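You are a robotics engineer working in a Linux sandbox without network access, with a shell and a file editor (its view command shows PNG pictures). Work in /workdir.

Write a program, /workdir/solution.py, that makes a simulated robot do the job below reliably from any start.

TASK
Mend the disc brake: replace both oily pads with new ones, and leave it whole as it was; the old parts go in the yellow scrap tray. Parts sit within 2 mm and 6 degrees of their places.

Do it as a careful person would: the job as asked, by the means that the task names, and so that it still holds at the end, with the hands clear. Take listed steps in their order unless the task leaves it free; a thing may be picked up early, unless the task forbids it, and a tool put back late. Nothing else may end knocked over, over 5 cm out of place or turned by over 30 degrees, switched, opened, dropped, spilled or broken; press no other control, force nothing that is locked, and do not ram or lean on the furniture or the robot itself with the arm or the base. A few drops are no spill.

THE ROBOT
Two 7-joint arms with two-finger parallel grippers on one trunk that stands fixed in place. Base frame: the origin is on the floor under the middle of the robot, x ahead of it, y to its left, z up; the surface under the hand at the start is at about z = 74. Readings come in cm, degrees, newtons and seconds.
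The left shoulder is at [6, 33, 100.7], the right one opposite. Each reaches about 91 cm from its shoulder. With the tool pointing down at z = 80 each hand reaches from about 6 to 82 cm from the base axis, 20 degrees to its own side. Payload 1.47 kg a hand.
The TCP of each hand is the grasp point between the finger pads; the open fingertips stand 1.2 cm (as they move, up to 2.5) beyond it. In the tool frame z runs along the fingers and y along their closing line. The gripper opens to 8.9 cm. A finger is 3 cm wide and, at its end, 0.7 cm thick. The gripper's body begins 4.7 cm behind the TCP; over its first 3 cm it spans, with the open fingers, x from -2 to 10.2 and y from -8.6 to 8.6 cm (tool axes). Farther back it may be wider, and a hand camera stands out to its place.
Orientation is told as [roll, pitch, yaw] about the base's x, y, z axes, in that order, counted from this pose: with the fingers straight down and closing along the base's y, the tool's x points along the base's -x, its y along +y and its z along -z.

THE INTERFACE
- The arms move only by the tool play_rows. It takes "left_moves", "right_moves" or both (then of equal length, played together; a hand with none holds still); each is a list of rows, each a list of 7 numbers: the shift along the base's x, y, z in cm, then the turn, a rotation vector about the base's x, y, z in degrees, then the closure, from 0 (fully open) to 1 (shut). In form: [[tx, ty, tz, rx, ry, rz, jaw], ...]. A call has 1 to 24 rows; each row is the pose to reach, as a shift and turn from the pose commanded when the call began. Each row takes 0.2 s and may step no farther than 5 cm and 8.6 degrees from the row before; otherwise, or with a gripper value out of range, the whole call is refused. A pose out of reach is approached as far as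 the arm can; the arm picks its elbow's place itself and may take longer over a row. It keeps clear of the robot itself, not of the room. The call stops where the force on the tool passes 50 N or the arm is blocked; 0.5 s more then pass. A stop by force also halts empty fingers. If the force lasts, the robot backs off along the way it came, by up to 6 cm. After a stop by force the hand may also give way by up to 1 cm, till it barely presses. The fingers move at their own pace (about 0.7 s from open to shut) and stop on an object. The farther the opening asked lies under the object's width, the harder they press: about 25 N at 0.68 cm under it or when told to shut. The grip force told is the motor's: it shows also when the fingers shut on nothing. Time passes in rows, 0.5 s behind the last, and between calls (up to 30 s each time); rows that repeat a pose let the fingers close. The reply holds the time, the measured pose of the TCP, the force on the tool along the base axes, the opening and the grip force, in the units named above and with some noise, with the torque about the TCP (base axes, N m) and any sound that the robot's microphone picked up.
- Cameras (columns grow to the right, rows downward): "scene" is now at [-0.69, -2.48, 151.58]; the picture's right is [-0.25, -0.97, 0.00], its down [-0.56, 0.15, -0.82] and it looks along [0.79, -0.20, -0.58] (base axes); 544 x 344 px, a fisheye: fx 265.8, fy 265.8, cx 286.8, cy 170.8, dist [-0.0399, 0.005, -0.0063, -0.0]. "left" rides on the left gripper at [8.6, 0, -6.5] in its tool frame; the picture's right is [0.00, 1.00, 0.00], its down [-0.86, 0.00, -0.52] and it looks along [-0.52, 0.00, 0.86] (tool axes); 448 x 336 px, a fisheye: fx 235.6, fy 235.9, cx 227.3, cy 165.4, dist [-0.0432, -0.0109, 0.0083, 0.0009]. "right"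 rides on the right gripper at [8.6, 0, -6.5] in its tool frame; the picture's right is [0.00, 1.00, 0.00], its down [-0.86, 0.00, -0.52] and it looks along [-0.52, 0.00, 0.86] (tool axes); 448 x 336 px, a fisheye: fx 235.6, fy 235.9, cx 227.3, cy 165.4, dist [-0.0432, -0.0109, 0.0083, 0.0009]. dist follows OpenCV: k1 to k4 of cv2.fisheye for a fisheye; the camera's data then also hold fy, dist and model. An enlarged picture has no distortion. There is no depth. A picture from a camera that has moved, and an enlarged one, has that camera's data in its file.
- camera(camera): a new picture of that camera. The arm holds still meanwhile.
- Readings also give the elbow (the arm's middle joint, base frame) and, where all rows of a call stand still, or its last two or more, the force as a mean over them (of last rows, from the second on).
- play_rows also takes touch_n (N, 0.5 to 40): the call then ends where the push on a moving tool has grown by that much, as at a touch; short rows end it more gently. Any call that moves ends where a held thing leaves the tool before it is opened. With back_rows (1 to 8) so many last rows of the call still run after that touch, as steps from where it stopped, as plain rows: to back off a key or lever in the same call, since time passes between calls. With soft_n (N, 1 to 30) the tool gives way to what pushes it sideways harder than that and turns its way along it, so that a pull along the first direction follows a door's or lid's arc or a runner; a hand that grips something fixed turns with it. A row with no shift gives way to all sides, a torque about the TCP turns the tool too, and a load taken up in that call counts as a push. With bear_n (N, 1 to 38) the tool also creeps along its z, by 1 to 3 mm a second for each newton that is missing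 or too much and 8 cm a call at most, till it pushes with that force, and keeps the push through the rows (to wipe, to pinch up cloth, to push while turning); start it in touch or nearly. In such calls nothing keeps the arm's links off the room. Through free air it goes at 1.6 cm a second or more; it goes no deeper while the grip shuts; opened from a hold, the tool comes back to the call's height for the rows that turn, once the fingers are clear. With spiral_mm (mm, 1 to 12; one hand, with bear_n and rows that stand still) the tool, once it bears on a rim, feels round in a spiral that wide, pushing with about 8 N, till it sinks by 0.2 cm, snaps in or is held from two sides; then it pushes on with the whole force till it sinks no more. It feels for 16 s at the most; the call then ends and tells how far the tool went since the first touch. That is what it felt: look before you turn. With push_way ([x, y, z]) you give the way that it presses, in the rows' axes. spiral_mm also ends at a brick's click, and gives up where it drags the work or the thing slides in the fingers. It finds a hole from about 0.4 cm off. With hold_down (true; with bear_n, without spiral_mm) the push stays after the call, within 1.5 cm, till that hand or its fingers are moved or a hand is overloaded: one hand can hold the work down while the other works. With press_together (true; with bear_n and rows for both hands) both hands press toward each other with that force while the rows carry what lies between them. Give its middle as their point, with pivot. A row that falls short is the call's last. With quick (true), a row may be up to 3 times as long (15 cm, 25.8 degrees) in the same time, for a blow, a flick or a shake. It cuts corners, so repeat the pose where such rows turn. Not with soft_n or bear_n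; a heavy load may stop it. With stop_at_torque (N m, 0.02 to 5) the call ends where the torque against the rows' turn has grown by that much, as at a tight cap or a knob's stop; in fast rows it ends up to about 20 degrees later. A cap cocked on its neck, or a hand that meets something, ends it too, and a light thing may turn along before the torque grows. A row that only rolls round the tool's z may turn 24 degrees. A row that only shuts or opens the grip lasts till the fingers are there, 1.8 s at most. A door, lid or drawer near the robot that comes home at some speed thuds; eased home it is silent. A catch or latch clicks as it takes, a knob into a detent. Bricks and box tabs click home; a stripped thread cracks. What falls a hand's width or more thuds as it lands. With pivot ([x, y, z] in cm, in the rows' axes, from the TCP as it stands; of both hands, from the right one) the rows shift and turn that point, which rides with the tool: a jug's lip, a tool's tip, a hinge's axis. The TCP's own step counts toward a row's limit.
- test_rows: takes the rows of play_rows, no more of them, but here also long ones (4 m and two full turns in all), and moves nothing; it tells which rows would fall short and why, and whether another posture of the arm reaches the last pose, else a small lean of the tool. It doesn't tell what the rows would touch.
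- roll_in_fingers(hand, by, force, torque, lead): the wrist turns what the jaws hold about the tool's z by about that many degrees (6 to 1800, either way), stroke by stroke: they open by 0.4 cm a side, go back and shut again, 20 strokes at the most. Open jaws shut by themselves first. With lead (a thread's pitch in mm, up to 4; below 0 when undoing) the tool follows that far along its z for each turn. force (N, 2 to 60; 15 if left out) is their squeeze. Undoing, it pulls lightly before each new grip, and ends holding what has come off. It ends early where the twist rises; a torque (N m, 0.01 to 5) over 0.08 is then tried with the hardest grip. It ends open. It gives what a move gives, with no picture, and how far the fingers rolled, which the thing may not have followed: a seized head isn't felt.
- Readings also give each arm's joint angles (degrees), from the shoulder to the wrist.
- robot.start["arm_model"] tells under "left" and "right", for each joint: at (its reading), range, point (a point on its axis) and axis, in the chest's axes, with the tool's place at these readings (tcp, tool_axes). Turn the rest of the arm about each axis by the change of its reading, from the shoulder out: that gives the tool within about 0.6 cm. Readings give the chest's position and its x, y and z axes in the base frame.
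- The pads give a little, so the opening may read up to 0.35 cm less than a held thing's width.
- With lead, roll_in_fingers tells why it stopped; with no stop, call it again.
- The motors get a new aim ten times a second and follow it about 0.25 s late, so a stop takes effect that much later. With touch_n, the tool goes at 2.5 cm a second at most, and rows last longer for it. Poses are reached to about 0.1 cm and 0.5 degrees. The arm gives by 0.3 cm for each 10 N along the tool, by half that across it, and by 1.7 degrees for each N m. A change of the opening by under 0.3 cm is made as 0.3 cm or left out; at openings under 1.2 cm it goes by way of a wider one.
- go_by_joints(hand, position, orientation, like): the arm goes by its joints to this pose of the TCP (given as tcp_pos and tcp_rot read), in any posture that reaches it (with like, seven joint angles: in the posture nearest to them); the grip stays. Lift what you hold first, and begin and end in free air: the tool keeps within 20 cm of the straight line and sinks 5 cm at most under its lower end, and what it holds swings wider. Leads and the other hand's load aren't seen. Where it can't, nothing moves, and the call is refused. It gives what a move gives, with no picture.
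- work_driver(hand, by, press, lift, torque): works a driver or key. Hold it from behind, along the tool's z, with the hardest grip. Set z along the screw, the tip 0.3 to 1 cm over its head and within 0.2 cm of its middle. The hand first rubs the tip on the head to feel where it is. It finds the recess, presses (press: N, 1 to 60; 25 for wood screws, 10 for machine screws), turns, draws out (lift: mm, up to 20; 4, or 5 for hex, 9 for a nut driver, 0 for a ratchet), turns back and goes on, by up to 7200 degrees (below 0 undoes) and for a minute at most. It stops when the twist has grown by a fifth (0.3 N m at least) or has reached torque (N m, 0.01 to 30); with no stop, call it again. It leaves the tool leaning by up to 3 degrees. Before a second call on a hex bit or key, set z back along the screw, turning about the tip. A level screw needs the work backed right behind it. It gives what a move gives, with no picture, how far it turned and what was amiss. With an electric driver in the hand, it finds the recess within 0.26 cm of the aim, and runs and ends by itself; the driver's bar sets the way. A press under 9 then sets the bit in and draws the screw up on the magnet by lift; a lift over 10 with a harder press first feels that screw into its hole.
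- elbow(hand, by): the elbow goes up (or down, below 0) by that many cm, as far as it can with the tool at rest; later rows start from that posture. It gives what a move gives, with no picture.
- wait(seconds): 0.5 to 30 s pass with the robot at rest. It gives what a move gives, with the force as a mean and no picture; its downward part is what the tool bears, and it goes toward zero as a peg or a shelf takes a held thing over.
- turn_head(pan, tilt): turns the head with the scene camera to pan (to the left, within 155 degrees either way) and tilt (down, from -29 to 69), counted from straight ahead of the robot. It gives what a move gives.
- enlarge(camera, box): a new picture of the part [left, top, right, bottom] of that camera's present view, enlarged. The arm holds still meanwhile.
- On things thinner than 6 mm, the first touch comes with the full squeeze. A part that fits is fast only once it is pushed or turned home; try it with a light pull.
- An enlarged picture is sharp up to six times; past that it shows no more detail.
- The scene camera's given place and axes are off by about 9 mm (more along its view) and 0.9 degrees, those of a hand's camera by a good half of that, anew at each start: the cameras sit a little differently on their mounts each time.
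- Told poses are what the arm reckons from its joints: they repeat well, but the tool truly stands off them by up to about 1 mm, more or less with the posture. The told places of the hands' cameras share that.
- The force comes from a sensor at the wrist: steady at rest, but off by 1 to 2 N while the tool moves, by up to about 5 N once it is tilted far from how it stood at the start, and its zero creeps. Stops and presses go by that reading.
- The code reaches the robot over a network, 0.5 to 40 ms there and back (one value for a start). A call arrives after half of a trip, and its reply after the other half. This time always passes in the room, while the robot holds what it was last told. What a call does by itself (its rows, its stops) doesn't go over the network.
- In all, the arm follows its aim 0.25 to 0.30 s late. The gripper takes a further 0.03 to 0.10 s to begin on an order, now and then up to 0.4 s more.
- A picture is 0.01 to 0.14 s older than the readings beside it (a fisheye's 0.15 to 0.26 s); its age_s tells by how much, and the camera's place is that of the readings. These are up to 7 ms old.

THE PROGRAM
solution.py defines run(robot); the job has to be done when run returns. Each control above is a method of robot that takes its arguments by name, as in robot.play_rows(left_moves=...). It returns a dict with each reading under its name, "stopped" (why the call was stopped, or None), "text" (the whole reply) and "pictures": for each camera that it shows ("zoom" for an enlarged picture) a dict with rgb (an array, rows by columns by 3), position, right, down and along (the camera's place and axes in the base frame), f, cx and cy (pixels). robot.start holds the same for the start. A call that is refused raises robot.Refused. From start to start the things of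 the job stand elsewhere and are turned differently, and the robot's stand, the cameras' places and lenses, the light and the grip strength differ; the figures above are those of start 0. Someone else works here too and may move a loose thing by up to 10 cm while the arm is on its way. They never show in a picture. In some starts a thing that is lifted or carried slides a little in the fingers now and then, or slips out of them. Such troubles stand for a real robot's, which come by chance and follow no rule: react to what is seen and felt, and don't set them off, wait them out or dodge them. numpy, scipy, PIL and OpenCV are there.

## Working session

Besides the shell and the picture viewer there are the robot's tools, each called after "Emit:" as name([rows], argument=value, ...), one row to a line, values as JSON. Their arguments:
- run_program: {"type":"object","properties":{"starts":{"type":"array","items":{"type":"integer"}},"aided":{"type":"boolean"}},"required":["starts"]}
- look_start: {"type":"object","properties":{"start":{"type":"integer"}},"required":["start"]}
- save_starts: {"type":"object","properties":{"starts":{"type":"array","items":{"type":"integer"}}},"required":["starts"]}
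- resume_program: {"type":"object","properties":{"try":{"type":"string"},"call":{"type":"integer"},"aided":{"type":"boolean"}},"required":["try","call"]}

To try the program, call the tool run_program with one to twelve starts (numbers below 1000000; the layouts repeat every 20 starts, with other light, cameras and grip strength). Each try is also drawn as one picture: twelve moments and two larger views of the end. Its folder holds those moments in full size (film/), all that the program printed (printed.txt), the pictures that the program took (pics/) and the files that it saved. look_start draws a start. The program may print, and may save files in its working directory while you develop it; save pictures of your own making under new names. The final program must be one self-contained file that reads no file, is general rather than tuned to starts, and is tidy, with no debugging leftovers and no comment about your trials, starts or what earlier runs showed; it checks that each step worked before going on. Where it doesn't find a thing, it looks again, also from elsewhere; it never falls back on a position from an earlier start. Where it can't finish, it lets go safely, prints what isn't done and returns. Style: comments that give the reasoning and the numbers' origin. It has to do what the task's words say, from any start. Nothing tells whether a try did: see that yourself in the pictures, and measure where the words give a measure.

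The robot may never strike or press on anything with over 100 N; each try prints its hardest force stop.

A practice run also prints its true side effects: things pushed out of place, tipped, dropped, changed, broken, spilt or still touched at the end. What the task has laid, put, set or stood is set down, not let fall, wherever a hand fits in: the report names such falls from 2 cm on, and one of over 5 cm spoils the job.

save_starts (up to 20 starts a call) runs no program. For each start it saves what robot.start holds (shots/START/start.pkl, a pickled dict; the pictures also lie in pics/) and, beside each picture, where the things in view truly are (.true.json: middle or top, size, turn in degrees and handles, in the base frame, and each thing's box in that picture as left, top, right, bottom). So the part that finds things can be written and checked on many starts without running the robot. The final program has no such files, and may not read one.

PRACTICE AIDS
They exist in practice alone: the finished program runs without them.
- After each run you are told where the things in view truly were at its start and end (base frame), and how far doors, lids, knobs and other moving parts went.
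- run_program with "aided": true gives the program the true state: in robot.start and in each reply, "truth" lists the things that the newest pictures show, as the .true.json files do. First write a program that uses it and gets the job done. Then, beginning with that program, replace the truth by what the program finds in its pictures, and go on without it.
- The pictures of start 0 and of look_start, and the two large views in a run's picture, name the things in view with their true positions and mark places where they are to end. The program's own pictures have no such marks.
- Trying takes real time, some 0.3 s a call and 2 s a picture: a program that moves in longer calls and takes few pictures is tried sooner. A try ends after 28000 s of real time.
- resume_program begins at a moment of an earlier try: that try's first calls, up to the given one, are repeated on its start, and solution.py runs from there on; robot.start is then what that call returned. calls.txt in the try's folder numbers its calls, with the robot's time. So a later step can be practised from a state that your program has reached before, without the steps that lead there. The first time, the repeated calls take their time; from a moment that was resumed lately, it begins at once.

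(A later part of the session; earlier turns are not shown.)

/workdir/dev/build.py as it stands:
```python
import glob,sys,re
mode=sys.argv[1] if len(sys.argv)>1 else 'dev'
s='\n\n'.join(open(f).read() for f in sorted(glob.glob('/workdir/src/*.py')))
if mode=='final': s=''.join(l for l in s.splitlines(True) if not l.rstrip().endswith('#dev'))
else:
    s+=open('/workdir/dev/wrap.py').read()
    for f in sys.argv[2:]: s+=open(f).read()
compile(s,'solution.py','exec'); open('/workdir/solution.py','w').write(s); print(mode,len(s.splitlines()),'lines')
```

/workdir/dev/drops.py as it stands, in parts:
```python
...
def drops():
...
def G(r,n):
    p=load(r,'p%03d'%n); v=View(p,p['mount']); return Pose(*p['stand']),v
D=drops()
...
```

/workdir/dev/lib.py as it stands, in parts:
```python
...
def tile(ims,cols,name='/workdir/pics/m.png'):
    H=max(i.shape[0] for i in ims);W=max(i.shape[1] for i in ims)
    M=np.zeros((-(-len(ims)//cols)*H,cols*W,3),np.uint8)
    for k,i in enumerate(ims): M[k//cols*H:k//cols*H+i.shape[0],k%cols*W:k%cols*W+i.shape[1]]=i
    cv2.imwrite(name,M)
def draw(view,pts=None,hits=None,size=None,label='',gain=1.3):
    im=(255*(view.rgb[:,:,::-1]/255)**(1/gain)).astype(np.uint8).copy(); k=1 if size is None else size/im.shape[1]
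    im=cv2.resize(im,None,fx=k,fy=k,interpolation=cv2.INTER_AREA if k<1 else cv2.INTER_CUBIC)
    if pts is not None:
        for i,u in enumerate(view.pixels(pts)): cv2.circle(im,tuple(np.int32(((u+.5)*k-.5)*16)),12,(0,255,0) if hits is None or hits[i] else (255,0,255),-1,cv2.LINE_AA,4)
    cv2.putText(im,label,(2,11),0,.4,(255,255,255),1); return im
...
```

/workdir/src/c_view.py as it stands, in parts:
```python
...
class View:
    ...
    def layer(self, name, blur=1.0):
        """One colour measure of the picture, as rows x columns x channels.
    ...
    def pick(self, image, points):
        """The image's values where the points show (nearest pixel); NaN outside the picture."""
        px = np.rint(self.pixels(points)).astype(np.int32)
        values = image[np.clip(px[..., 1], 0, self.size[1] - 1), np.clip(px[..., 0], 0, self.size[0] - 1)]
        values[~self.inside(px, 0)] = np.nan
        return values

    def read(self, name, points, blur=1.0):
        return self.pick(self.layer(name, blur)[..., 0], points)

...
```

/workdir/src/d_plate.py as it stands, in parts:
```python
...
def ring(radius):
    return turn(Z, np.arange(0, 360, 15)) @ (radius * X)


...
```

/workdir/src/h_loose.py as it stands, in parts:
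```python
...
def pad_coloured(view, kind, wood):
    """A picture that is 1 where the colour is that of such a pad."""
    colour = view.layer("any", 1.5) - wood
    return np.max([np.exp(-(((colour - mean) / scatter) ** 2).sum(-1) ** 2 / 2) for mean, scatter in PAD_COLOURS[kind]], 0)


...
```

```bash
cd /workdir; cat src/e_pad.py src/f_pin.py src/g_spots.py src/h_loose.py; cat dev/lib.py dev/x3.py dev/drops.py dev/v14.py dev/sum.py
```

```text
# A pad's own frame: origin in the pin hole, X across, Y towards the fins, Z up to the head.
# The sizes are read off enlarged pictures; the outline is (half width, height) from foot to top.
PAD_OUTLINE = np.array([(1.585, -2.845), (1.585, -0.655), (1.09, -0.255), (1.09, 0.56), (2.045, 0.735), (2.01, 1.955)])
PAD_FOOT, PAD_TOP, PAD_WIDTH = -2.845, 1.955, 4.2
PAD_MIDDLE, PAD_HEAD = -0.45 * Z, 1.35 * Z
PAD_FACE, PAD_HOLE = 0.075, 0.24                 # half the sheet's thickness; the hole's radius
LINING = np.array([(-1.5, -0.275, -2.8), (1.5, -PAD_FACE, -1.13)])      # opposite corners
FIN, FIN_PITCH = np.array([(-0.11, PAD_FACE, 0.825), (0.11, 0.42, 1.84)]), 0.45


def dots(corners, counts):
    """Evenly spread points on a chain of straight edges, each with its edge's direction."""
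    corners = np.array(corners, float)
    return [(a + (b - a) * (k + 0.5) / n, unit(b - a))
            for a, b, n in zip(corners, corners[1:], np.broadcast_to(counts, len(corners) - 1)) for k in range(n)]


def pad_edges():
    marks = []
    for y in (-PAD_FACE, PAD_FACE):
        for side in (-1, 1):
            outline = [(0, y, PAD_FOOT), *((side * x, y, z) for x, z in PAD_OUTLINE), (0, y, PAD_TOP)]
            marks += dots(outline, (8, 12, 5, 5, 5, 4, 8))
        marks += [(spin @ (PAD_HOLE, y, 0), spin @ Z) for spin in turn(Y, np.arange(0, 360, 30))]
    (x0, y0, z0), (x1, y1, z1) = LINING
    marks += dots([(x0, y0, z0), (x1, y0, z0), (x1, y0, z1), (x0, y0, z1), (x0, y0, z0)], (12, 6, 12, 6))
    marks += dots([(x0, y1, z1), (x1, y1, z1)], 12)
    for middle in np.arange(-4, 5) * FIN_PITCH:
        (x0, y0, z0), (x1, y1, z1) = FIN + middle * X
        marks += dots([(x0, y0, z1), (x0, y1, z1), (x0, y1, z0), (x1, y1, z0), (x1, y1, z1), (x1, y0, z1), (x0, y0, z1)], (2, 2, 1, 2, 2, 1))
        marks += dots([(x0, y1, z1), (x1, y1, z1)], 1)
    return tuple(np.array(column) for column in zip(*marks))


PAD_POINTS, PAD_ALONG = pad_edges()


def in_box(points, corners):
    return ((points > corners[0]) & (points < corners[1])).all(-1)


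def in_pad(points):
    x, y, z = np.moveaxis(points, -1, 0)
    sheet = (abs(y) < PAD_FACE) & (abs(x) < np.interp(z, *PAD_OUTLINE.T[::-1], 0, 0)) & (np.hypot(x, z) > PAD_HOLE)
    nearest_fin = np.clip(np.rint(x / FIN_PITCH), -4, 4) * FIN_PITCH
    return sheet | in_box(points, LINING) | in_box(points - nearest_fin[..., None] * X, FIN)


@functools.cache
def pad_shows_from(eye):
    rays = unit(np.array(eye) - PAD_POINTS)[:, None] * np.geomspace(0.02, 2.5, 30)[:, None]
    return ~in_pad(PAD_POINTS[:, None] + rays).any(1)


def pad_shows(view, pose, above):
    """Which of the pad's edge points are not hidden by itself, and lie above that height of it."""
    eye = np.rint(14 * unit(pose.local(view.camera.at)))
    return pad_shows_from(tuple(eye)) & (PAD_POINTS[:, 2] > above)


def search_pad(views, poses, shifts, slack, above=-9, every=1):
    """Scores each pose at each shift; gives (score, pose at its best shift), the best first."""
    found = []
    for pose in poses:
        score = 0
        for view in views:
            shows = np.flatnonzero(pad_shows(view, pose.shifted(shifts.mean(0)), above))[::every]
            score = score + view.edge_score(pose(PAD_POINTS[shows]), PAD_ALONG[shows] @ pose.axes.T, shifts, slack) / len(views)
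        found.append((score.max(), pose.shifted(shifts[score.argmax()])))
    return sorted(found, key=lambda f: -f[0])


def fit_pad(views, pose, spread, above=-9):
    """The pad's exact pose, and the share of its edge points that the pictures bear out."""
    shows = [pad_shows(view, pose, above) for view in views]

    def model(x, i):
        # x: the pad (6) and, with several views, how far the arm stood off its told place in each (3)
        p = pose.nudged(x[:6])
        camera = views[i].camera.shifted(x[6 + 3 * i:9 + 3 * i] if len(views) > 1 else 0)
        return camera, p(PAD_POINTS[shows[i]]), PAD_ALONG[shows[i]] @ p.axes.T, None

    spread = np.r_[spread, [0.04] * 3 * len(views) * (len(views) > 1)]
    x, hits = fit_edges(views, model, np.zeros(len(spread)), spread, "any", (0.08, 0.06, 0.04, 0.04), FAINT_EDGE)
    return pose.nudged(x[:6]), np.concatenate(hits).mean()
# The pin's own frame: origin in the middle of its head, Y along the shaft. (y, radius) of its profile:
PIN_PROFILE = np.array([(0.565, 0.15), (3.77, 0.15), (4.135, 0.05)])
HEAD_HALF, HEAD_RADIUS, PIN_TIP = 0.565, 0.5, 4.135
PIN_HEIGHT, PIN_HOME = 6.38, -2.185          # in the stand's frame: the holes' axis, and the head when home


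def pin_edges(pose, eye):
    """The outline of the shaft and the cone as seen from eye."""
    across = unit(np.cross(Y, pose.local(eye)))
    marks = [mark for side in (-1, 1) for mark in dots([y * Y + side * r * across for y, r in PIN_PROFILE], (30, 8))]
    marks += dots([PIN_TIP * Y - 0.05 * across, PIN_TIP * Y + 0.05 * across], 3)
    points, along = (np.array(column) for column in zip(*marks))
    return pose(points), along @ pose.axes.T


def find_pin(views, near, pivot):
    """The held pin's pose from two cameras. It may have shifted, or swung about the jaws' axis, pivot."""
    shifts = grid(span(0.4, 0.05), span(0.4, 0.1), span(0.4, 0.05)) @ near.axes.T
    best = -1, near
    for swing in span(16, 2):
        pose = Pose(near.at, turn(pivot, swing) @ near.axes)
        score = sum(view.edge_score(*pin_edges(pose, view.camera.at), shifts, 0.04) for view in views)
        if score.max() > best[0]:
            best = score.max(), pose.shifted(shifts[score.argmax()])

    def model(x, i):
        return views[i].camera, *pin_edges(best[1].nudged(x), views[i].camera.at), None

    x, hits = fit_edges(views, model, np.zeros(6), np.array([0.2, 0.2, 0.2, 3, 0.01, 3]), "tint", (0.12, 0.08, 0.05, 0.04), FAINT_EDGE)
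    note('pin score %.2f' % (best[0] / len(views)), [round(float(h.mean()), 2) for h in hits])  #dev
    return best[1].nudged(x), min(h.mean() for h in hits)


def find_head(view, stand):
    """Where along the holes' axis the pin's gold head is, and how clearly it is gold."""
    ys = np.arange(-5.2, -1, 0.02)
    facing = unit((stand.local(view.camera.at) - PIN_HEIGHT * Z) * [1, 0, 1])
    skin = (turn(Y, span(40, 10)) @ facing) * HEAD_RADIUS + PIN_HEIGHT * Z
    gold = np.clip(-np.nan_to_num(view.read("blue", stand(ys[:, None, None] * Y + skin))).mean(1) - 0.4, 0, 0.5) / 0.5
    off = abs(ys[:, None] - ys)
    fits = ((off < HEAD_HALF) - 1.0 * (off > HEAD_HALF) * (off < 1.5 * HEAD_HALF)) @ gold * 0.02 / (2 * HEAD_HALF)
    return ys[fits.argmax()], fits.max()
BOARD = -1.05           # the board's top in the stand's frame


def find_spots(view, centre, reach):
    """Places of pad-sized things: patches that differ in colour from the surface around them."""
    cell = 0.2
    count = len(span(reach, cell))
    points = centre.at + grid(span(reach, cell), span(reach, cell), [0])
    odd = 0
    for name, weight in (("warm", 1.0), ("red", 1.5), ("bright", 0.4)):      # shadows change brightness alone
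        plan = view.read(name, points, 0.1 * view.scale(centre.at)).reshape(count, count)
        levels = np.clip(128 + 60 * np.nan_to_num(plan - np.nanmedian(plan)), 0, 255).astype(np.uint8)
        odd = odd + np.nan_to_num(weight * (levels / 60 - cv2.medianBlur(levels, 41) / 60) + 0 * plan) ** 2
    odd = cv2.GaussianBlur(np.clip(np.sqrt(odd) / 0.2 - 0.6, 0, 1), (0, 0), 1.2 / cell)
    peaks = (odd == cv2.dilate(odd, np.ones((15, 15)))) & (odd > 0.15)
    global ODD; ODD = odd  #dev
    return [points[k] for k in sorted(np.flatnonzero(peaks), key=lambda k: -odd.flat[k])]


def find_standing_pad(view, spot, stand):
    """A pad that stands on its foot on the board within 2 cm of the spot, and how well it fits."""
    at = np.r_[spot[:2], stand.at[2] + BOARD - PAD_FOOT]
    poses = [Pose(at, stand.axes @ turn(Z, yaw)) for yaw in range(0, 360, 10)]
    found = search_pad([view], poses, grid(span(2, 0.2), span(2, 0.2), [0]), 0.15)
    fits = []
    for _, rough in found[:4]:
        poses = [rough * upright(0, 0, 0, yaw) for yaw in span(6, 3)]
        score, pose = search_pad([view], poses, grid(span(0.55, 0.06), span(0.3, 0.06), [0]) @ rough.axes.T, 0.06)[0]
        fits.append((score, pose))
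    note('standing', [round(float(f[0]), 2) for f in found[:4] + fits])  #dev
    return fit_pad([view], max(fits, key=lambda f: f[0])[1], [0.2, 0.2, 0.04, 2, 1, 3])
# (brightness, warmth, redness) of a pad's sheet and of its lining, less those of the board's wood, and their scatter.
PAD_COLOURS = {"new": [((0.2, -0.43, -0.14), (0.6, 0.16, 0.08)), ((-0.37, 0.47, 0.32), (0.3, 0.16, 0.1))],
               "oily": [((-1.35, 0.13, 0.09), (0.45, 0.2, 0.1)), ((-1.6, -0.35, -0.1), (0.45, 0.15, 0.08))]}


def pad_coloured(view, kind, wood):
    """A picture that is 1 where the colour is that of such a pad."""
    colour = view.layer("any", 1.5) - wood
    return np.max([np.exp(-(((colour - mean) / scatter) ** 2).sum(-1) ** 2 / 2) for mean, scatter in PAD_COLOURS[kind]], 0)


def find_loose_spots(views, stand, kind, wood):
    """Places where the views agree on a pad-sized patch of a pad's colour, the clearest first."""
    ranges = span(16, 0.5), span(32, 0.5), np.arange(-1, 9)
    cells = grid(*ranges)
    seen = []
    for view in views:
        mask, cm = pad_coloured(view, kind, wood), view.scale(stand.at)
        patches = cv2.GaussianBlur(mask, (0, 0), 0.9 * cm) - cv2.GaussianBlur(mask, (0, 0), 3 * cm)      # the leaflet is too large
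        patches[max(0, int(view.finger_row)):] = np.nan                                                 # the fingers are dark, too
        seen.append(view.pick(patches, stand(cells)))
    count = np.isfinite(seen).sum(0)
    borne = (cells[:, 2] < 2) | (np.hypot(*cells.T[:2]) < 6)          # only the caliper can hold a pad higher up
    score = (np.nansum(seen, 0) / np.maximum(count, 2) * borne).reshape([len(r) for r in ranges])
    peaks = np.flatnonzero((score == maximum_filter(score, (9, 9, 21))) & (score > 0.13))
    note('loose spots', [(cells[k].tolist(), round(float(score.flat[k]), 2)) for k in sorted(peaks, key=lambda k: -score.flat[k])])  #dev
    return [stand(cells[k]) for k in sorted(peaks, key=lambda k: -score.flat[k])]


def find_loose_pad(views, spot):
    """A pad in any attitude with its middle within 2 cm of the spot, and how well it fits.

    It lies or leans on an edge that runs across it, so the first search keeps that direction level."""
    poses = [Pose(spot, turn(Z, yaw) @ turn(X, tip)) * Pose(-PAD_MIDDLE) for yaw, tip in grid(*[np.arange(0, 360, 15)] * 2)]
    found = search_pad(views, poses, grid(span(1.8, 0.3), span(1.8, 0.3), span(1, 1)), 0.25, every=3)
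    finer = [search_pad(views, [rough.nudged(np.r_[0, 0, 0, spin]) for spin in grid(*[span(7, 7)] * 3)],
                        grid(span(0.3, 0.1), span(0.3, 0.1), span(0.6, 0.3)), 0.1, every=2)[0] for _, rough in found[:24]]
    spread = [0.3, 0.3, 0.3, 6, 6, 6]
    fits = [fit_pad(views, fit_pad(views, pose, spread)[0], spread) for _, pose in sorted(finer, key=lambda f: -f[0])[:6]]
    note('loose fits', [round(float(f[1]), 2) for f in fits])  #dev
    return max(fits, key=lambda f: f[1])
import glob,pickle,sys,time
NOTES=[]
def note(*a): NOTES.append(' '.join(map(str,a)))
for f in sorted(glob.glob('/workdir/src/[a-h]_*.py')): exec(compile(open(f).read(),f,'exec'))
np.set_printoptions(suppress=True,linewidth=170,precision=3)
def load(run,n): return pickle.load(open(f'/workdir/runs/{run}/{n}.pkl','rb'))
def truth(p,name): return [t for t in p['truth'] if t['name']==name]
RUNS=[r.split('/')[-1] for r in sorted(glob.glob('/workdir/runs/01[45]_*'))]
def yawof(p): return np.degrees(np.arctan2(p.axes[1,0],p.axes[0,0]))
def tile(ims,cols,name='/workdir/pics/m.png'):
    H=max(i.shape[0] for i in ims);W=max(i.shape[1] for i in ims)
    M=np.zeros((-(-len(ims)//cols)*H,cols*W,3),np.uint8)
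    for k,i in enumerate(ims): M[k//cols*H:k//cols*H+i.shape[0],k%cols*W:k%cols*W+i.shape[1]]=i
    cv2.imwrite(name,M)
def draw(view,pts=None,hits=None,size=None,label='',gain=1.3):
    im=(255*(view.rgb[:,:,::-1]/255)**(1/gain)).astype(np.uint8).copy(); k=1 if size is None else size/im.shape[1]
    im=cv2.resize(im,None,fx=k,fy=k,interpolation=cv2.INTER_AREA if k<1 else cv2.INTER_CUBIC)
    if pts is not None:
        for i,u in enumerate(view.pixels(pts)): cv2.circle(im,tuple(np.int32(((u+.5)*k-.5)*16)),12,(0,255,0) if hits is None or hits[i] else (255,0,255),-1,cv2.LINE_AA,4)
    cv2.putText(im,label,(2,11),0,.4,(255,255,255),1); return im
M=pickle.load(open('/workdir/dev/mounts.pkl','rb')); R0=np.diag([-1.,1,-1])
def tcp(p,h): s=p['state']; return Pose(s[h+'_tcp_pos'],Rotation.from_euler('xyz',s[h+'_tcp_rot'],degrees=True).as_matrix()@R0)
def V(r,n):
    p=load(r,n); return p,View(p,M[r,p['hand']][2] if p['hand']!='scene' else np.zeros(6))
def padpic(v,P,size=400,label='',above=-9): return draw(v,P(PAD_POINTS[pad_shows(v,P,above)]),None,size,label)
def PV(run,n):
    run=[r for r in sorted(glob.glob('/workdir/runs/'+run+'*'))][-1].split('/')[-1]
    p=load(run,'p%03d'%n); v=View(p,p.get('mount',np.zeros(6))); p['S']=Pose(*p['stand']) if p.get('stand') else None; return p,v
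# drop all four pads at random points of their carries and photograph them
import random
def run(robot):
    R=_Robot(robot); job=Job(R); rnd=random.Random(int(robot.start['pictures']['left']['f']*1e4))
    job.survey(); job.draw_pin(); arm=job.pad_arm
    def drop(goal,name):
        arm.rise(arm.stand.at[2]+CLEAR); u=rnd.random()**1.3
        by=(goal-arm.pose.at)*[1,1,0]; arm.shift(by*u*.7); 
        arm.load=0; c=1-PAD_OPENING/FULL_OPENING
        R.play_rows(left_moves=[[*(by*u*.3*k/3).tolist(),0,0,0,c] for k in (1,2,3)]); arm.jaws(PAD_OPENING)
        where=arm.pose.at.copy()
        old=[t['centre'] for t in _D.get('seen',[])]
        centre=arm.stand.local(where)*[1,1,0]; centre[1]=np.clip(centre[1],-12,14)
        for eye,pitch in (((-6,-5),8),((6,-5),8),((0,6),35)):
            arm.move(arm.with_eye_at(arm.stand(centre+[*eye,27]),arm.stand.axes@pointing(90,pitch))); arm.look(arm.stand(centre),16); note('WIDE',name)
        pads=_things(('oily pad','new silver pad'))
        cand=[t for t in pads if t['name']==name and not any(np.linalg.norm(np.subtract(t['centre'],o))<.5 for o in old)]
        _D['seen']=pads
        cand=[t for t in cand if t['tilt']>8 or len(cand)==1] or cand
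        if not cand: note('lost'); return
        t=cand[0]; spot=arm.stand.local(t['centre'])*[1,1,0]+[rnd.uniform(-1,1),rnd.uniform(-1,1),0]
        note('PAD',name,arm.stand.local(t['centre']),t['tilt'],t['yaw'])
        for eye,pitch in (((-6,-3),10),((6,-3),10),((0,6),35)):
            try: arm.move(arm.with_eye_at(arm.stand(spot+[*eye,22]),arm.stand.axes@pointing(90,pitch)))
            except Trouble: pass
            arm.look(arm.stand(spot+Z*(t['centre'][2]>79)*5),6); note('NEAR',name,t['centre'],spot.round(2).tolist())
    for side in (-1,1):
        arm.jaws(PAD_OPENING); job.sight_stand(arm, arm.stand.axes @ pointing(90))
        try:
            if job.take_pad(arm.stand*seat(side),pad_grasp(-side,1. if side<0 else 0.)): drop(job.tray.at+5*Y,'oily pad')
        except Trouble as e: note('trouble',e)
    for k in range(2):
        try:
            pad=job.find_new_pad(); fins = 1 if pad.axes[:, 1] @ arm.stand.axes[:, 1] > 0 else -1
            if job.take_pad(pad,pad_grasp(-fins,0.)): drop(arm.stand.at,'new silver pad')
        except Trouble as e: note('trouble',e)
    note('end')
exec(open('/workdir/dev/lib.py').read())
import re
def drops():
    out=[]
    for r in sorted(glob.glob('/workdir/runs/022_*')):
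        r=r.split('/')[-1]; wide=[]; near=[]
        for l in open(f'/workdir/runs/{r}/log.txt'):
            n=int(l.split()[0]) if l.split() and l.split()[0].isdigit() else 0
            if 'WIDE' in l: wide=(wide+[n])[-3:]
            if ' PAD ' in l: info=l.split('PAD')[1].strip(); near=[]
            if 'NEAR' in l:
                near.append(n)
                if len(near)==3:
                    c,s=[np.array(eval(x)) for x in re.findall(r'\[.*?\]',l)]
                    out.append(dict(run=r,wide=wide,near=near,info=info,true=c,spot=s,old='oily' in l))
    return out
def G(r,n):
    p=load(r,'p%03d'%n); v=View(p,p['mount']); return Pose(*p['stand']),v
D=drops()
if __name__=='__main__':
    for k,d in enumerate(D): print(k,d['run'][4:],d['info'])
    tile([draw(G(d['run'],d['near'][0])[1],size=200,label=str(k)) for k,d in enumerate(D)],8)
exec(open('/workdir/dev/drops.py').read().split("if __name__")[0])
import warnings; warnings.simplefilter('ignore')
res={}
for k in range(int(sys.argv[1]),len(D),int(sys.argv[2])):
    d=D[k]; S=G(d['run'],d['near'][0])[0]; views=[G(d['run'],n)[1] for n in d['near']]; wide=[G(d['run'],n)[1] for n in d['wide']]
    for v in wide: v.finger_row=v.pixels(tcp(load(d['run'],'p%03d'%d['wide'][wide.index(v)]),'left')([2.2,0,2.6]))[1]
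    wood=np.nanmedian([v.pick(v.layer('any',2),S(ring(9.0)-Z)) for v in wide],axis=(0,1))
    spots=find_loose_spots(wide,S,'oily' if d['old'] else 'new',wood)
    dist=[np.linalg.norm((s-d['true'])[:2]) for s in spots]; i=int(np.argmin(dist)) if spots else -1
    sp=NOTES[-1][12:]
    spot=spots[i] if spots and dist[i]<2.5 else d['true']+[.7,-.7,.4]
    t=time.time(); P,a=find_loose_pad(views,spot)
    print(k,'rank',i,'of',len(spots),(spot-d['true']).round(1) if spots and dist[i]<2.5 else 'MISS',re.findall(r'0\.\d+\)',sp)[:5],'| %.2f'%a,(P([0,.07,-.445])-d['true']).round(2),'tilt %.0f'%np.degrees(np.arccos(P.axes[2,2])),d['info'].split(']')[1].split()[0],NOTES[-1][11:],'%.0fs'%(time.time()-t),flush=True)
    res[k]=(P.at,P.axes,a)
pickle.dump(res,open('/workdir/dev/loose%s.pkl'%sys.argv[1],'wb'))
import sys,glob,re
for r in sorted(glob.glob('/workdir/runs/%s_*'%sys.argv[1]),key=lambda r:int(r.split('start')[-1])):
    L=open(r+'/log.txt').read().splitlines()
    g=lambda p:[m.group(1) for l in L for m in [re.search(p,l)] if m]
    print(r.split('/')[-1],'cal',g(r'calibrated.*\] (\d\.\d\d)'),'head',g(r'head out (\S+)'),'pad',g(r'pad stopped at (\S+)'),'seat',g(r'seat .*\] (\S+)$'),'new',g(r'new pad .*\] (\S+)$'),'held',min(g(r' held .*\] (\S+)$') or ['']),'pin',g(r'pin miss.*\] (\d\.\d\d)'),'tip',g(r'tip reached (\S+)'),L[-1][:40])
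    for l in L:
        if ('!' in l and 'heard: pop' not in l and 'heard: snap' not in l) or 'Trouble:' in l or 'Dropped:' in l or 'Error' in l or 'skipped' in l or '>>' in l: print('     ',l[:190])
```

```bash
cd /workdir; python3 dev/build.py final
```

```text
final 1073 lines
```

Emit:
run_program(starts=[12,10])

```text
start 12: the program ran to its end; ended at 306 s after 300 calls; force stops 0; side effects: none; picture: runs/023_start12/film.png
truly, at the start (base frame, cm): new silver pad middle [55.5, 14.0, 77.3], turned -90.0 degrees; new silver pad middle [55.5, 8.0, 77.3], turned 90.0 degrees; pad pin middle [55.5, -3.3, 82.3], turned 0.0 degrees; oily pad middle [55.5, -2.5, 81.9], turned -90.0 degrees; oily pad middle [55.5, -3.5, 81.9], turned 90.0 degrees; scrap tray top [54.5, -19.5, 75.3], turned -90.0 degrees; yellow scrap tray middle [54.5, -19.5, 75.9], turned -90.0 degrees; brake caliper middle [55.5, -3.0, 78.8], turned -90.0 degrees; brake board middle [53.5, -3.0, 75.1], turned -90.0 degrees
truly, at the end (base frame, cm): new silver pad middle [55.6, -3.0, 81.9], turned -91.0 degrees; new silver pad middle [55.6, -4.0, 81.9], turned 89.0 degrees; pad pin middle [55.6, -3.9, 82.3], turned -1.0 degrees; oily pad middle [54.7, -17.2, 75.8], turned 89.0 degrees; oily pad middle [54.7, -21.8, 75.6], turned -91.0 degrees; scrap tray top [54.6, -19.5, 75.3], turned -90.0 degrees; brake caliper middle [55.6, -3.5, 78.8], turned -91.0 degrees; brake board middle [53.6, -3.0, 75.1], turned -90.0 degrees; yellow scrap tray middle [54.6, -19.5, 75.9], turned -90.0 degrees; brake leaflet middle [79.2, 1.3, 87.3], turned -93.0 degrees

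start 10: the program ran to its end; ended at 297 s after 287 calls; force stops 0; side effects: none; picture: runs/023_start10/film.png
truly, at the start (base frame, cm): new silver pad middle [45.5, 19.0, 77.3], turned -90.0 degrees; new silver pad middle [45.5, 13.0, 77.3], turned 90.0 degrees; pad pin middle [45.5, 1.7, 82.3], turned 0.0 degrees; oily pad middle [45.5, 2.5, 81.9], turned -90.0 degrees; oily pad middle [45.5, 1.5, 81.9], turned 90.0 degrees; scrap tray top [44.5, -14.5, 75.3], turned -90.0 degrees; yellow scrap tray middle [44.5, -14.5, 75.9], turned -90.0 degrees; brake caliper middle [45.5, 2.0, 78.8], turned -90.0 degrees; brake board middle [43.5, 2.0, 75.1], turned -90.0 degrees; brake leaflet middle [67.1, 4.1, 87.3], turned -90.0 degrees
truly, at the end (base frame, cm): new silver pad middle [45.6, 2.4, 81.9], turned -90.0 degrees; new silver pad middle [45.6, 1.4, 81.9], turned 89.0 degrees; pad pin middle [45.6, 1.5, 82.3], turned 0.0 degrees; oily pad middle [44.4, -12.3, 75.6], turned -91.0 degrees; oily pad middle [44.3, -17.3, 75.6], turned -90.0 degrees; scrap tray top [44.6, -14.5, 75.3], turned -90.0 degrees; brake caliper middle [45.6, 1.9, 78.8], turned -90.0 degrees; brake board middle [43.5, 2.0, 75.1], turned -90.0 degrees; yellow scrap tray middle [44.6, -14.5, 75.9], turned -90.0 degrees; brake leaflet middle [67.1, 4.1, 87.3], turned -90.0 degrees
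```

View /workdir/runs/023_start12/film.png

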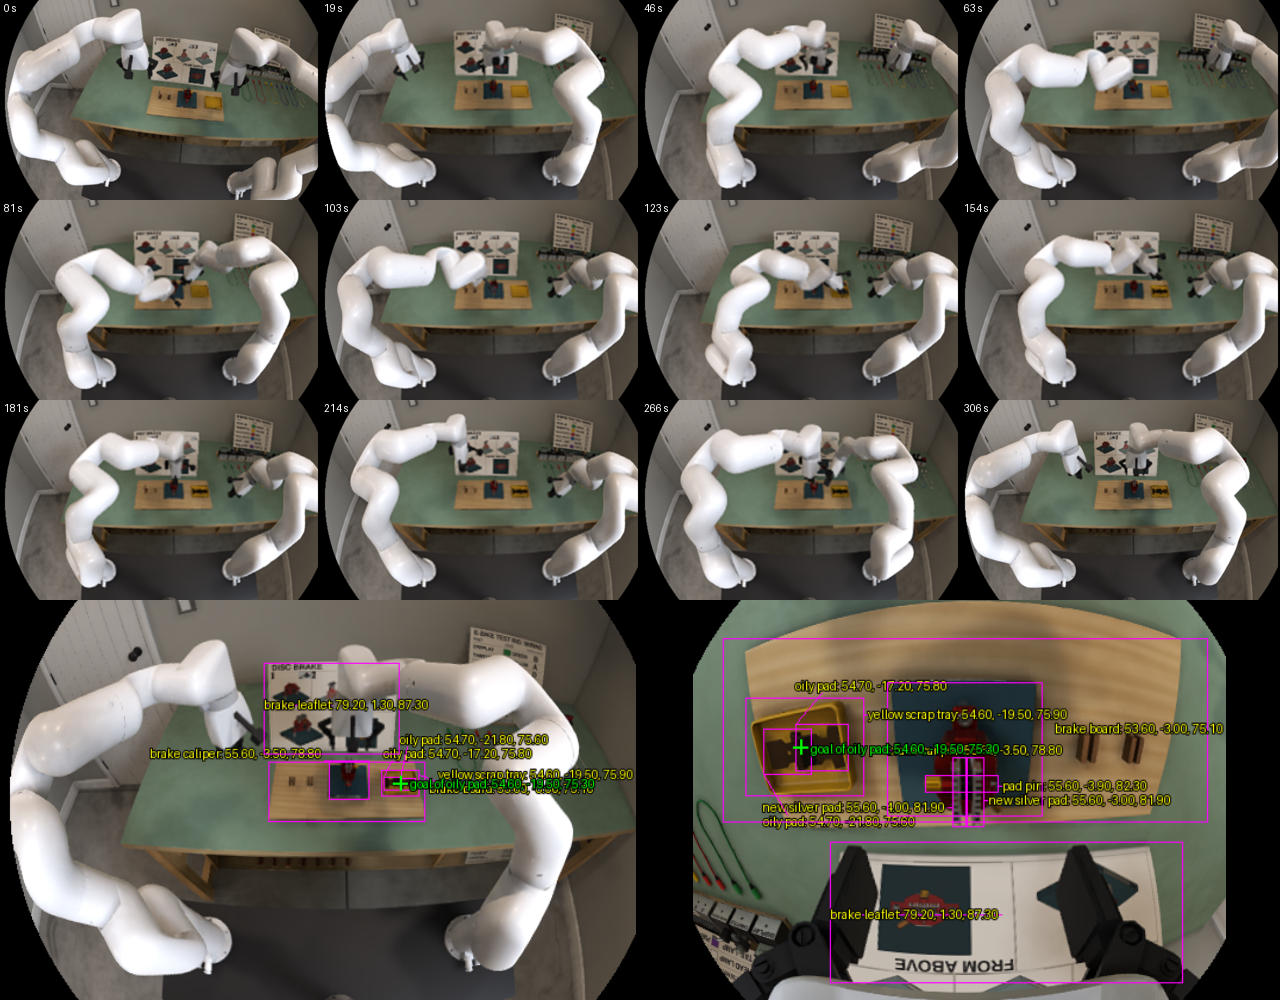

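```bash
cd /workdir; cat runs/023_start12/printed.txt; cat runs/023_start10/printed.txt; cp solution.py dev/solution_v1.py
```

```text
(no output)
```

```bash
cd /workdir; python3 dev/drops.py; grep -l "left the tool" runs/*/log.txt runs/*/printed.txt runs/*/calls.txt 2>/dev/null | head -20; grep -h "left the tool" runs/*/log.txt | head
```

```text
0 start0 oily pad [ 0.25 -8.46 -0.71] 95 -91.0
1 start0 oily pad [-0.4  -3.06  2.59] 11 -89.0
2 start0 new silver pad [-0.11  6.64 -0.01] 65 99.0
3 start0 new silver pad [-0.23 19.04 -0.01] 107 91.0
4 start1 oily pad [ -0.49 -15.99  -0.31] 95 -45.0
5 start1 oily pad [ 4.39 -4.19  0.5 ] 85 -139.0
6 start1 new silver pad [ 0.    6.34 -0.  ] 65 89.0
7 start1 new silver pad [-0.12 19.24 -0.  ] 105 90.0
8 start12 oily pad [  7.5  -11.78  -0.78] 85 34.0
9 start12 oily pad [-5.   -4.87  0.4 ] 99 -1.0
10 start12 new silver pad [-4.13  9.66 -0.8 ] 95 -21.0
11 start12 new silver pad [ 1.04 20.07 -0.2 ] 104 60.0
12 start13 oily pad [  0.   -10.42   0.69] 136 -90.0
13 start13 oily pad [-0.61 -3.33  2.41] 20 -91.0
14 start13 new silver pad [-0.15  6.57 -0.09] 65 93.0
15 start13 new silver pad [-0.36 21.27 -0.79] 85 -88.0
16 start2 oily pad [  0.09 -10.4    0.75] 136 -90.0
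17 start2 oily pad [-0.23 -3.31  2.45] 15 -98.0
18 start2 new silver pad [-6.69  9.61 -0.75] 95 -8.0
19 start2 new silver pad [ 0.57 20.61 -0.75] 85 -101.0
20 start21 oily pad [-0.19 -8.62 -0.77] 95 -91.0
21 start21 oily pad [-0.76 -3.53  2.42] 20 -95.0
22 start21 new silver pad [-6.19  9.62 -0.78] 95 -9.0
23 start21 new silver pad [-0.1  20.48 -0.78] 85 -79.0
24 start3 oily pad [ 6.53 -8.71 -0.63] 85 -82.0
25 start3 oily pad [-0.85 -2.92  2.66] 9 -96.0
26 start3 new silver pad [-0.24  6.6   0.06] 65 90.0
27 start3 new silver pad [-0.53 19.5   0.06] 106 90.0
28 start4 oily pad [-0.64 -9.09  0.3 ] 121 -80.0
29 start4 oily pad [10.52 -0.91 -1.2 ] 95 0.0
30 start4 new silver pad [-6.93  8.9  -0.7 ] 95 -7.0
31 start4 new silver pad [-0.09 20.23 -0.7 ] 85 -100.0
32 start5 oily pad [-0.33 -9.91  0.97] 136 -73.0
33 start5 oily pad [-0.41 -3.    2.78] 11 -91.0
34 start5 new silver pad [-3.47  9.16 -0.52] 95 -15.0
35 start5 new silver pad [-0.41 19.3   0.18] 106 91.0
36 start9 oily pad [ -6.9  -10.19  -0.72] 85 -102.0
37 start9 oily pad [-0.69 -3.27  2.46] 14 -90.0
38 start9 new silver pad [-6.7   9.32 -0.74] 95 -1.0
39 start9 new silver pad [-9.01 17.62  1.36] 180 -95.0
runs/013_start11/log.txt
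runs/015_start20/log.txt
runs/016_start11/log.txt
runs/016_start20/log.txt
carry new l [45.62, 18.64, 90.53] F [-0.1, 0.0, 0.1] w 0.0 g 22.8 stopped in row 4 (left hand): the held thing left the tool; the commanded pose is now the measured one ['heard: thud']
carry new l [45.62, 12.64, 90.53] F [0.0, 0.1, -0.2] w 0.0 g 15.5 stopped in row 4 (left hand): the held thing left the tool; the commanded pose is now the measured one ['heard: thud']
carry new l [45.57, 7.77, 90.55] F [0.0, -0.5, 0.1] w 0.0 g 22.2 stopped in row 4 (left hand): the held thing left the tool; the commanded pose is now the measured one 
carry1 l [45.53, 23.02, 90.49] F [-0.3, -0.2, -0.1] w 0.96 g 3.5 stopped in row 4 (left hand): the held thing left the tool; the commanded pose is now the measured one 
carry10 l [45.61, 6.96, 90.55] F [0.0, 0.3, 0.3] w 0.0 g 22.5 stopped in row 4 (left hand): the held thing left the tool; the commanded pose is now the measured one ['heard: thud']
carry8 l [45.48, 3.22, 90.45] F [0.3, 0.0, 0.0] w 0.0 g 16.1 stopped in row 4 (left hand): the held thing left the tool; the commanded pose is now the measured one ['heard: thud']
```

View /workdir/pics/m.png

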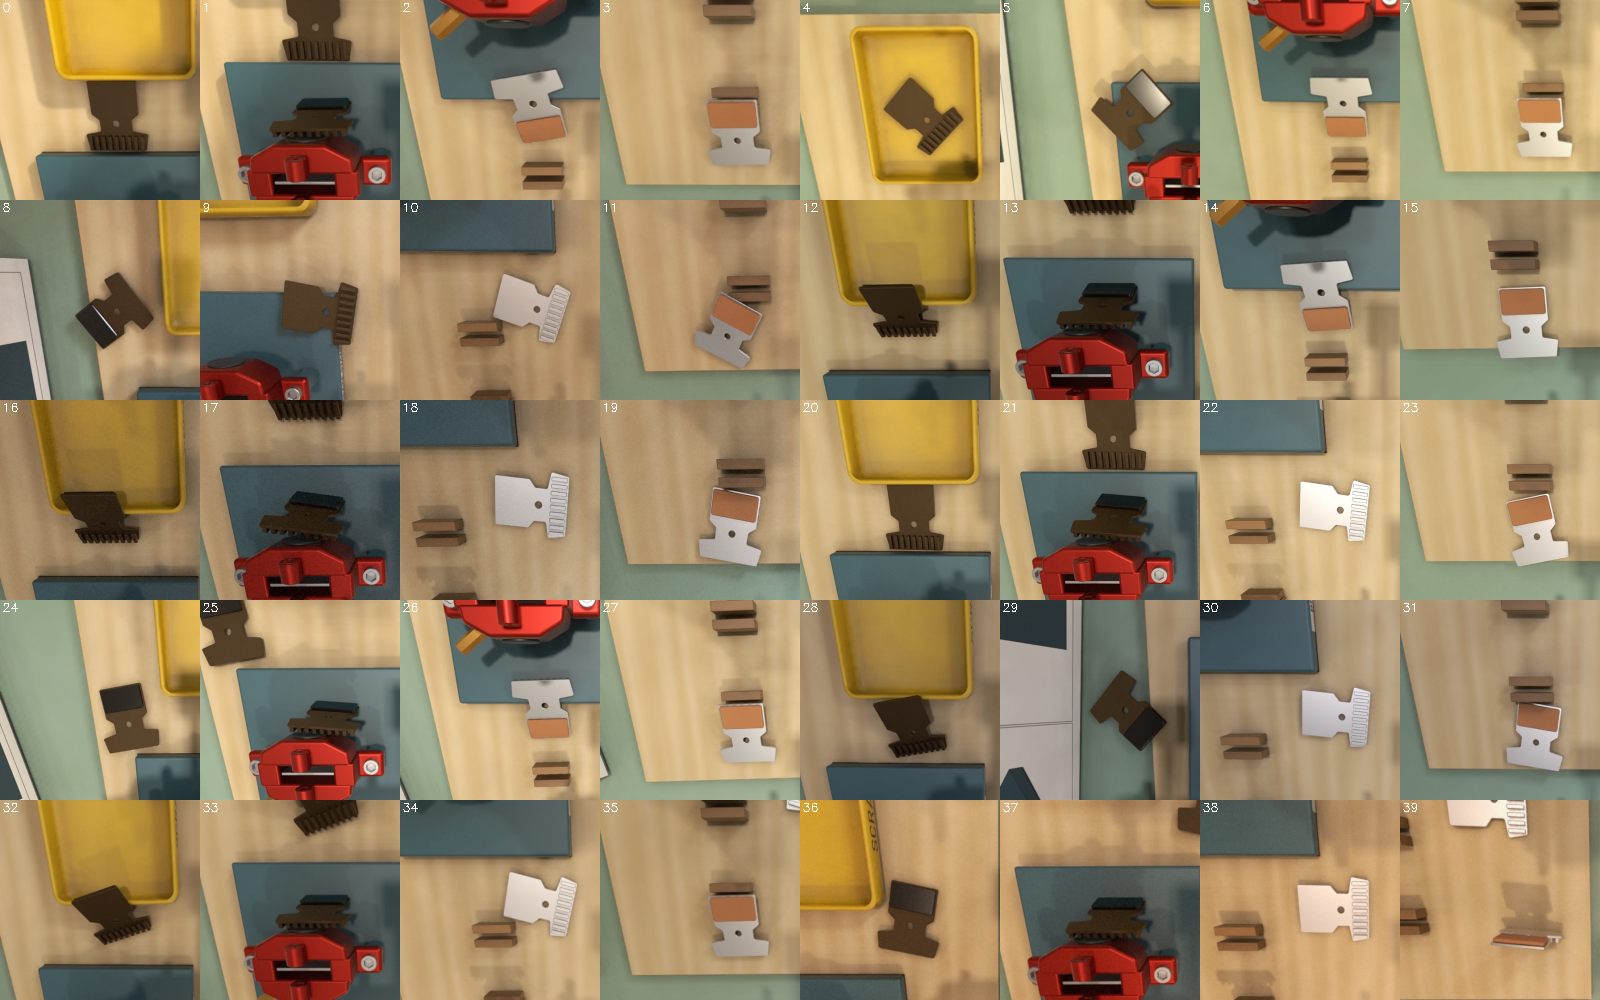

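```bash
cd /workdir; cat > dev/v15.py <<'E'
exec(open('/workdir/dev/drops.py').read().split("if __name__")[0])
import warnings; warnings.simplefilter('ignore')
ims=[]
for k in (17,25,33,37,5):
    d=D[k]; S=G(d['run'],d['near'][0])[0]; views=[G(d['run'],n)[1] for n in d['near']]; wide=[G(d['run'],n)[1] for n in d['wide']]
    wood=np.nanmedian([v.pick(v.layer('any',2),S(ring(9.0)-Z)) for v in wide],axis=(0,1))
    for v in views:
        m=pad_coloured(v,'oily',wood)
        ims.append(draw(v,size=260,gain=1.8,label=str(k))); ims.append(cv2.resize(np.dstack([np.uint8(255*m)]*3),(260,260)))
    print(v.rgb.shape)
tile(ims,6)
E
python3 dev/v15.py
```

```text
(448, 448, 3)
(448, 448, 3)
(448, 448, 3)
(448, 448, 3)
(448, 448, 3)
```

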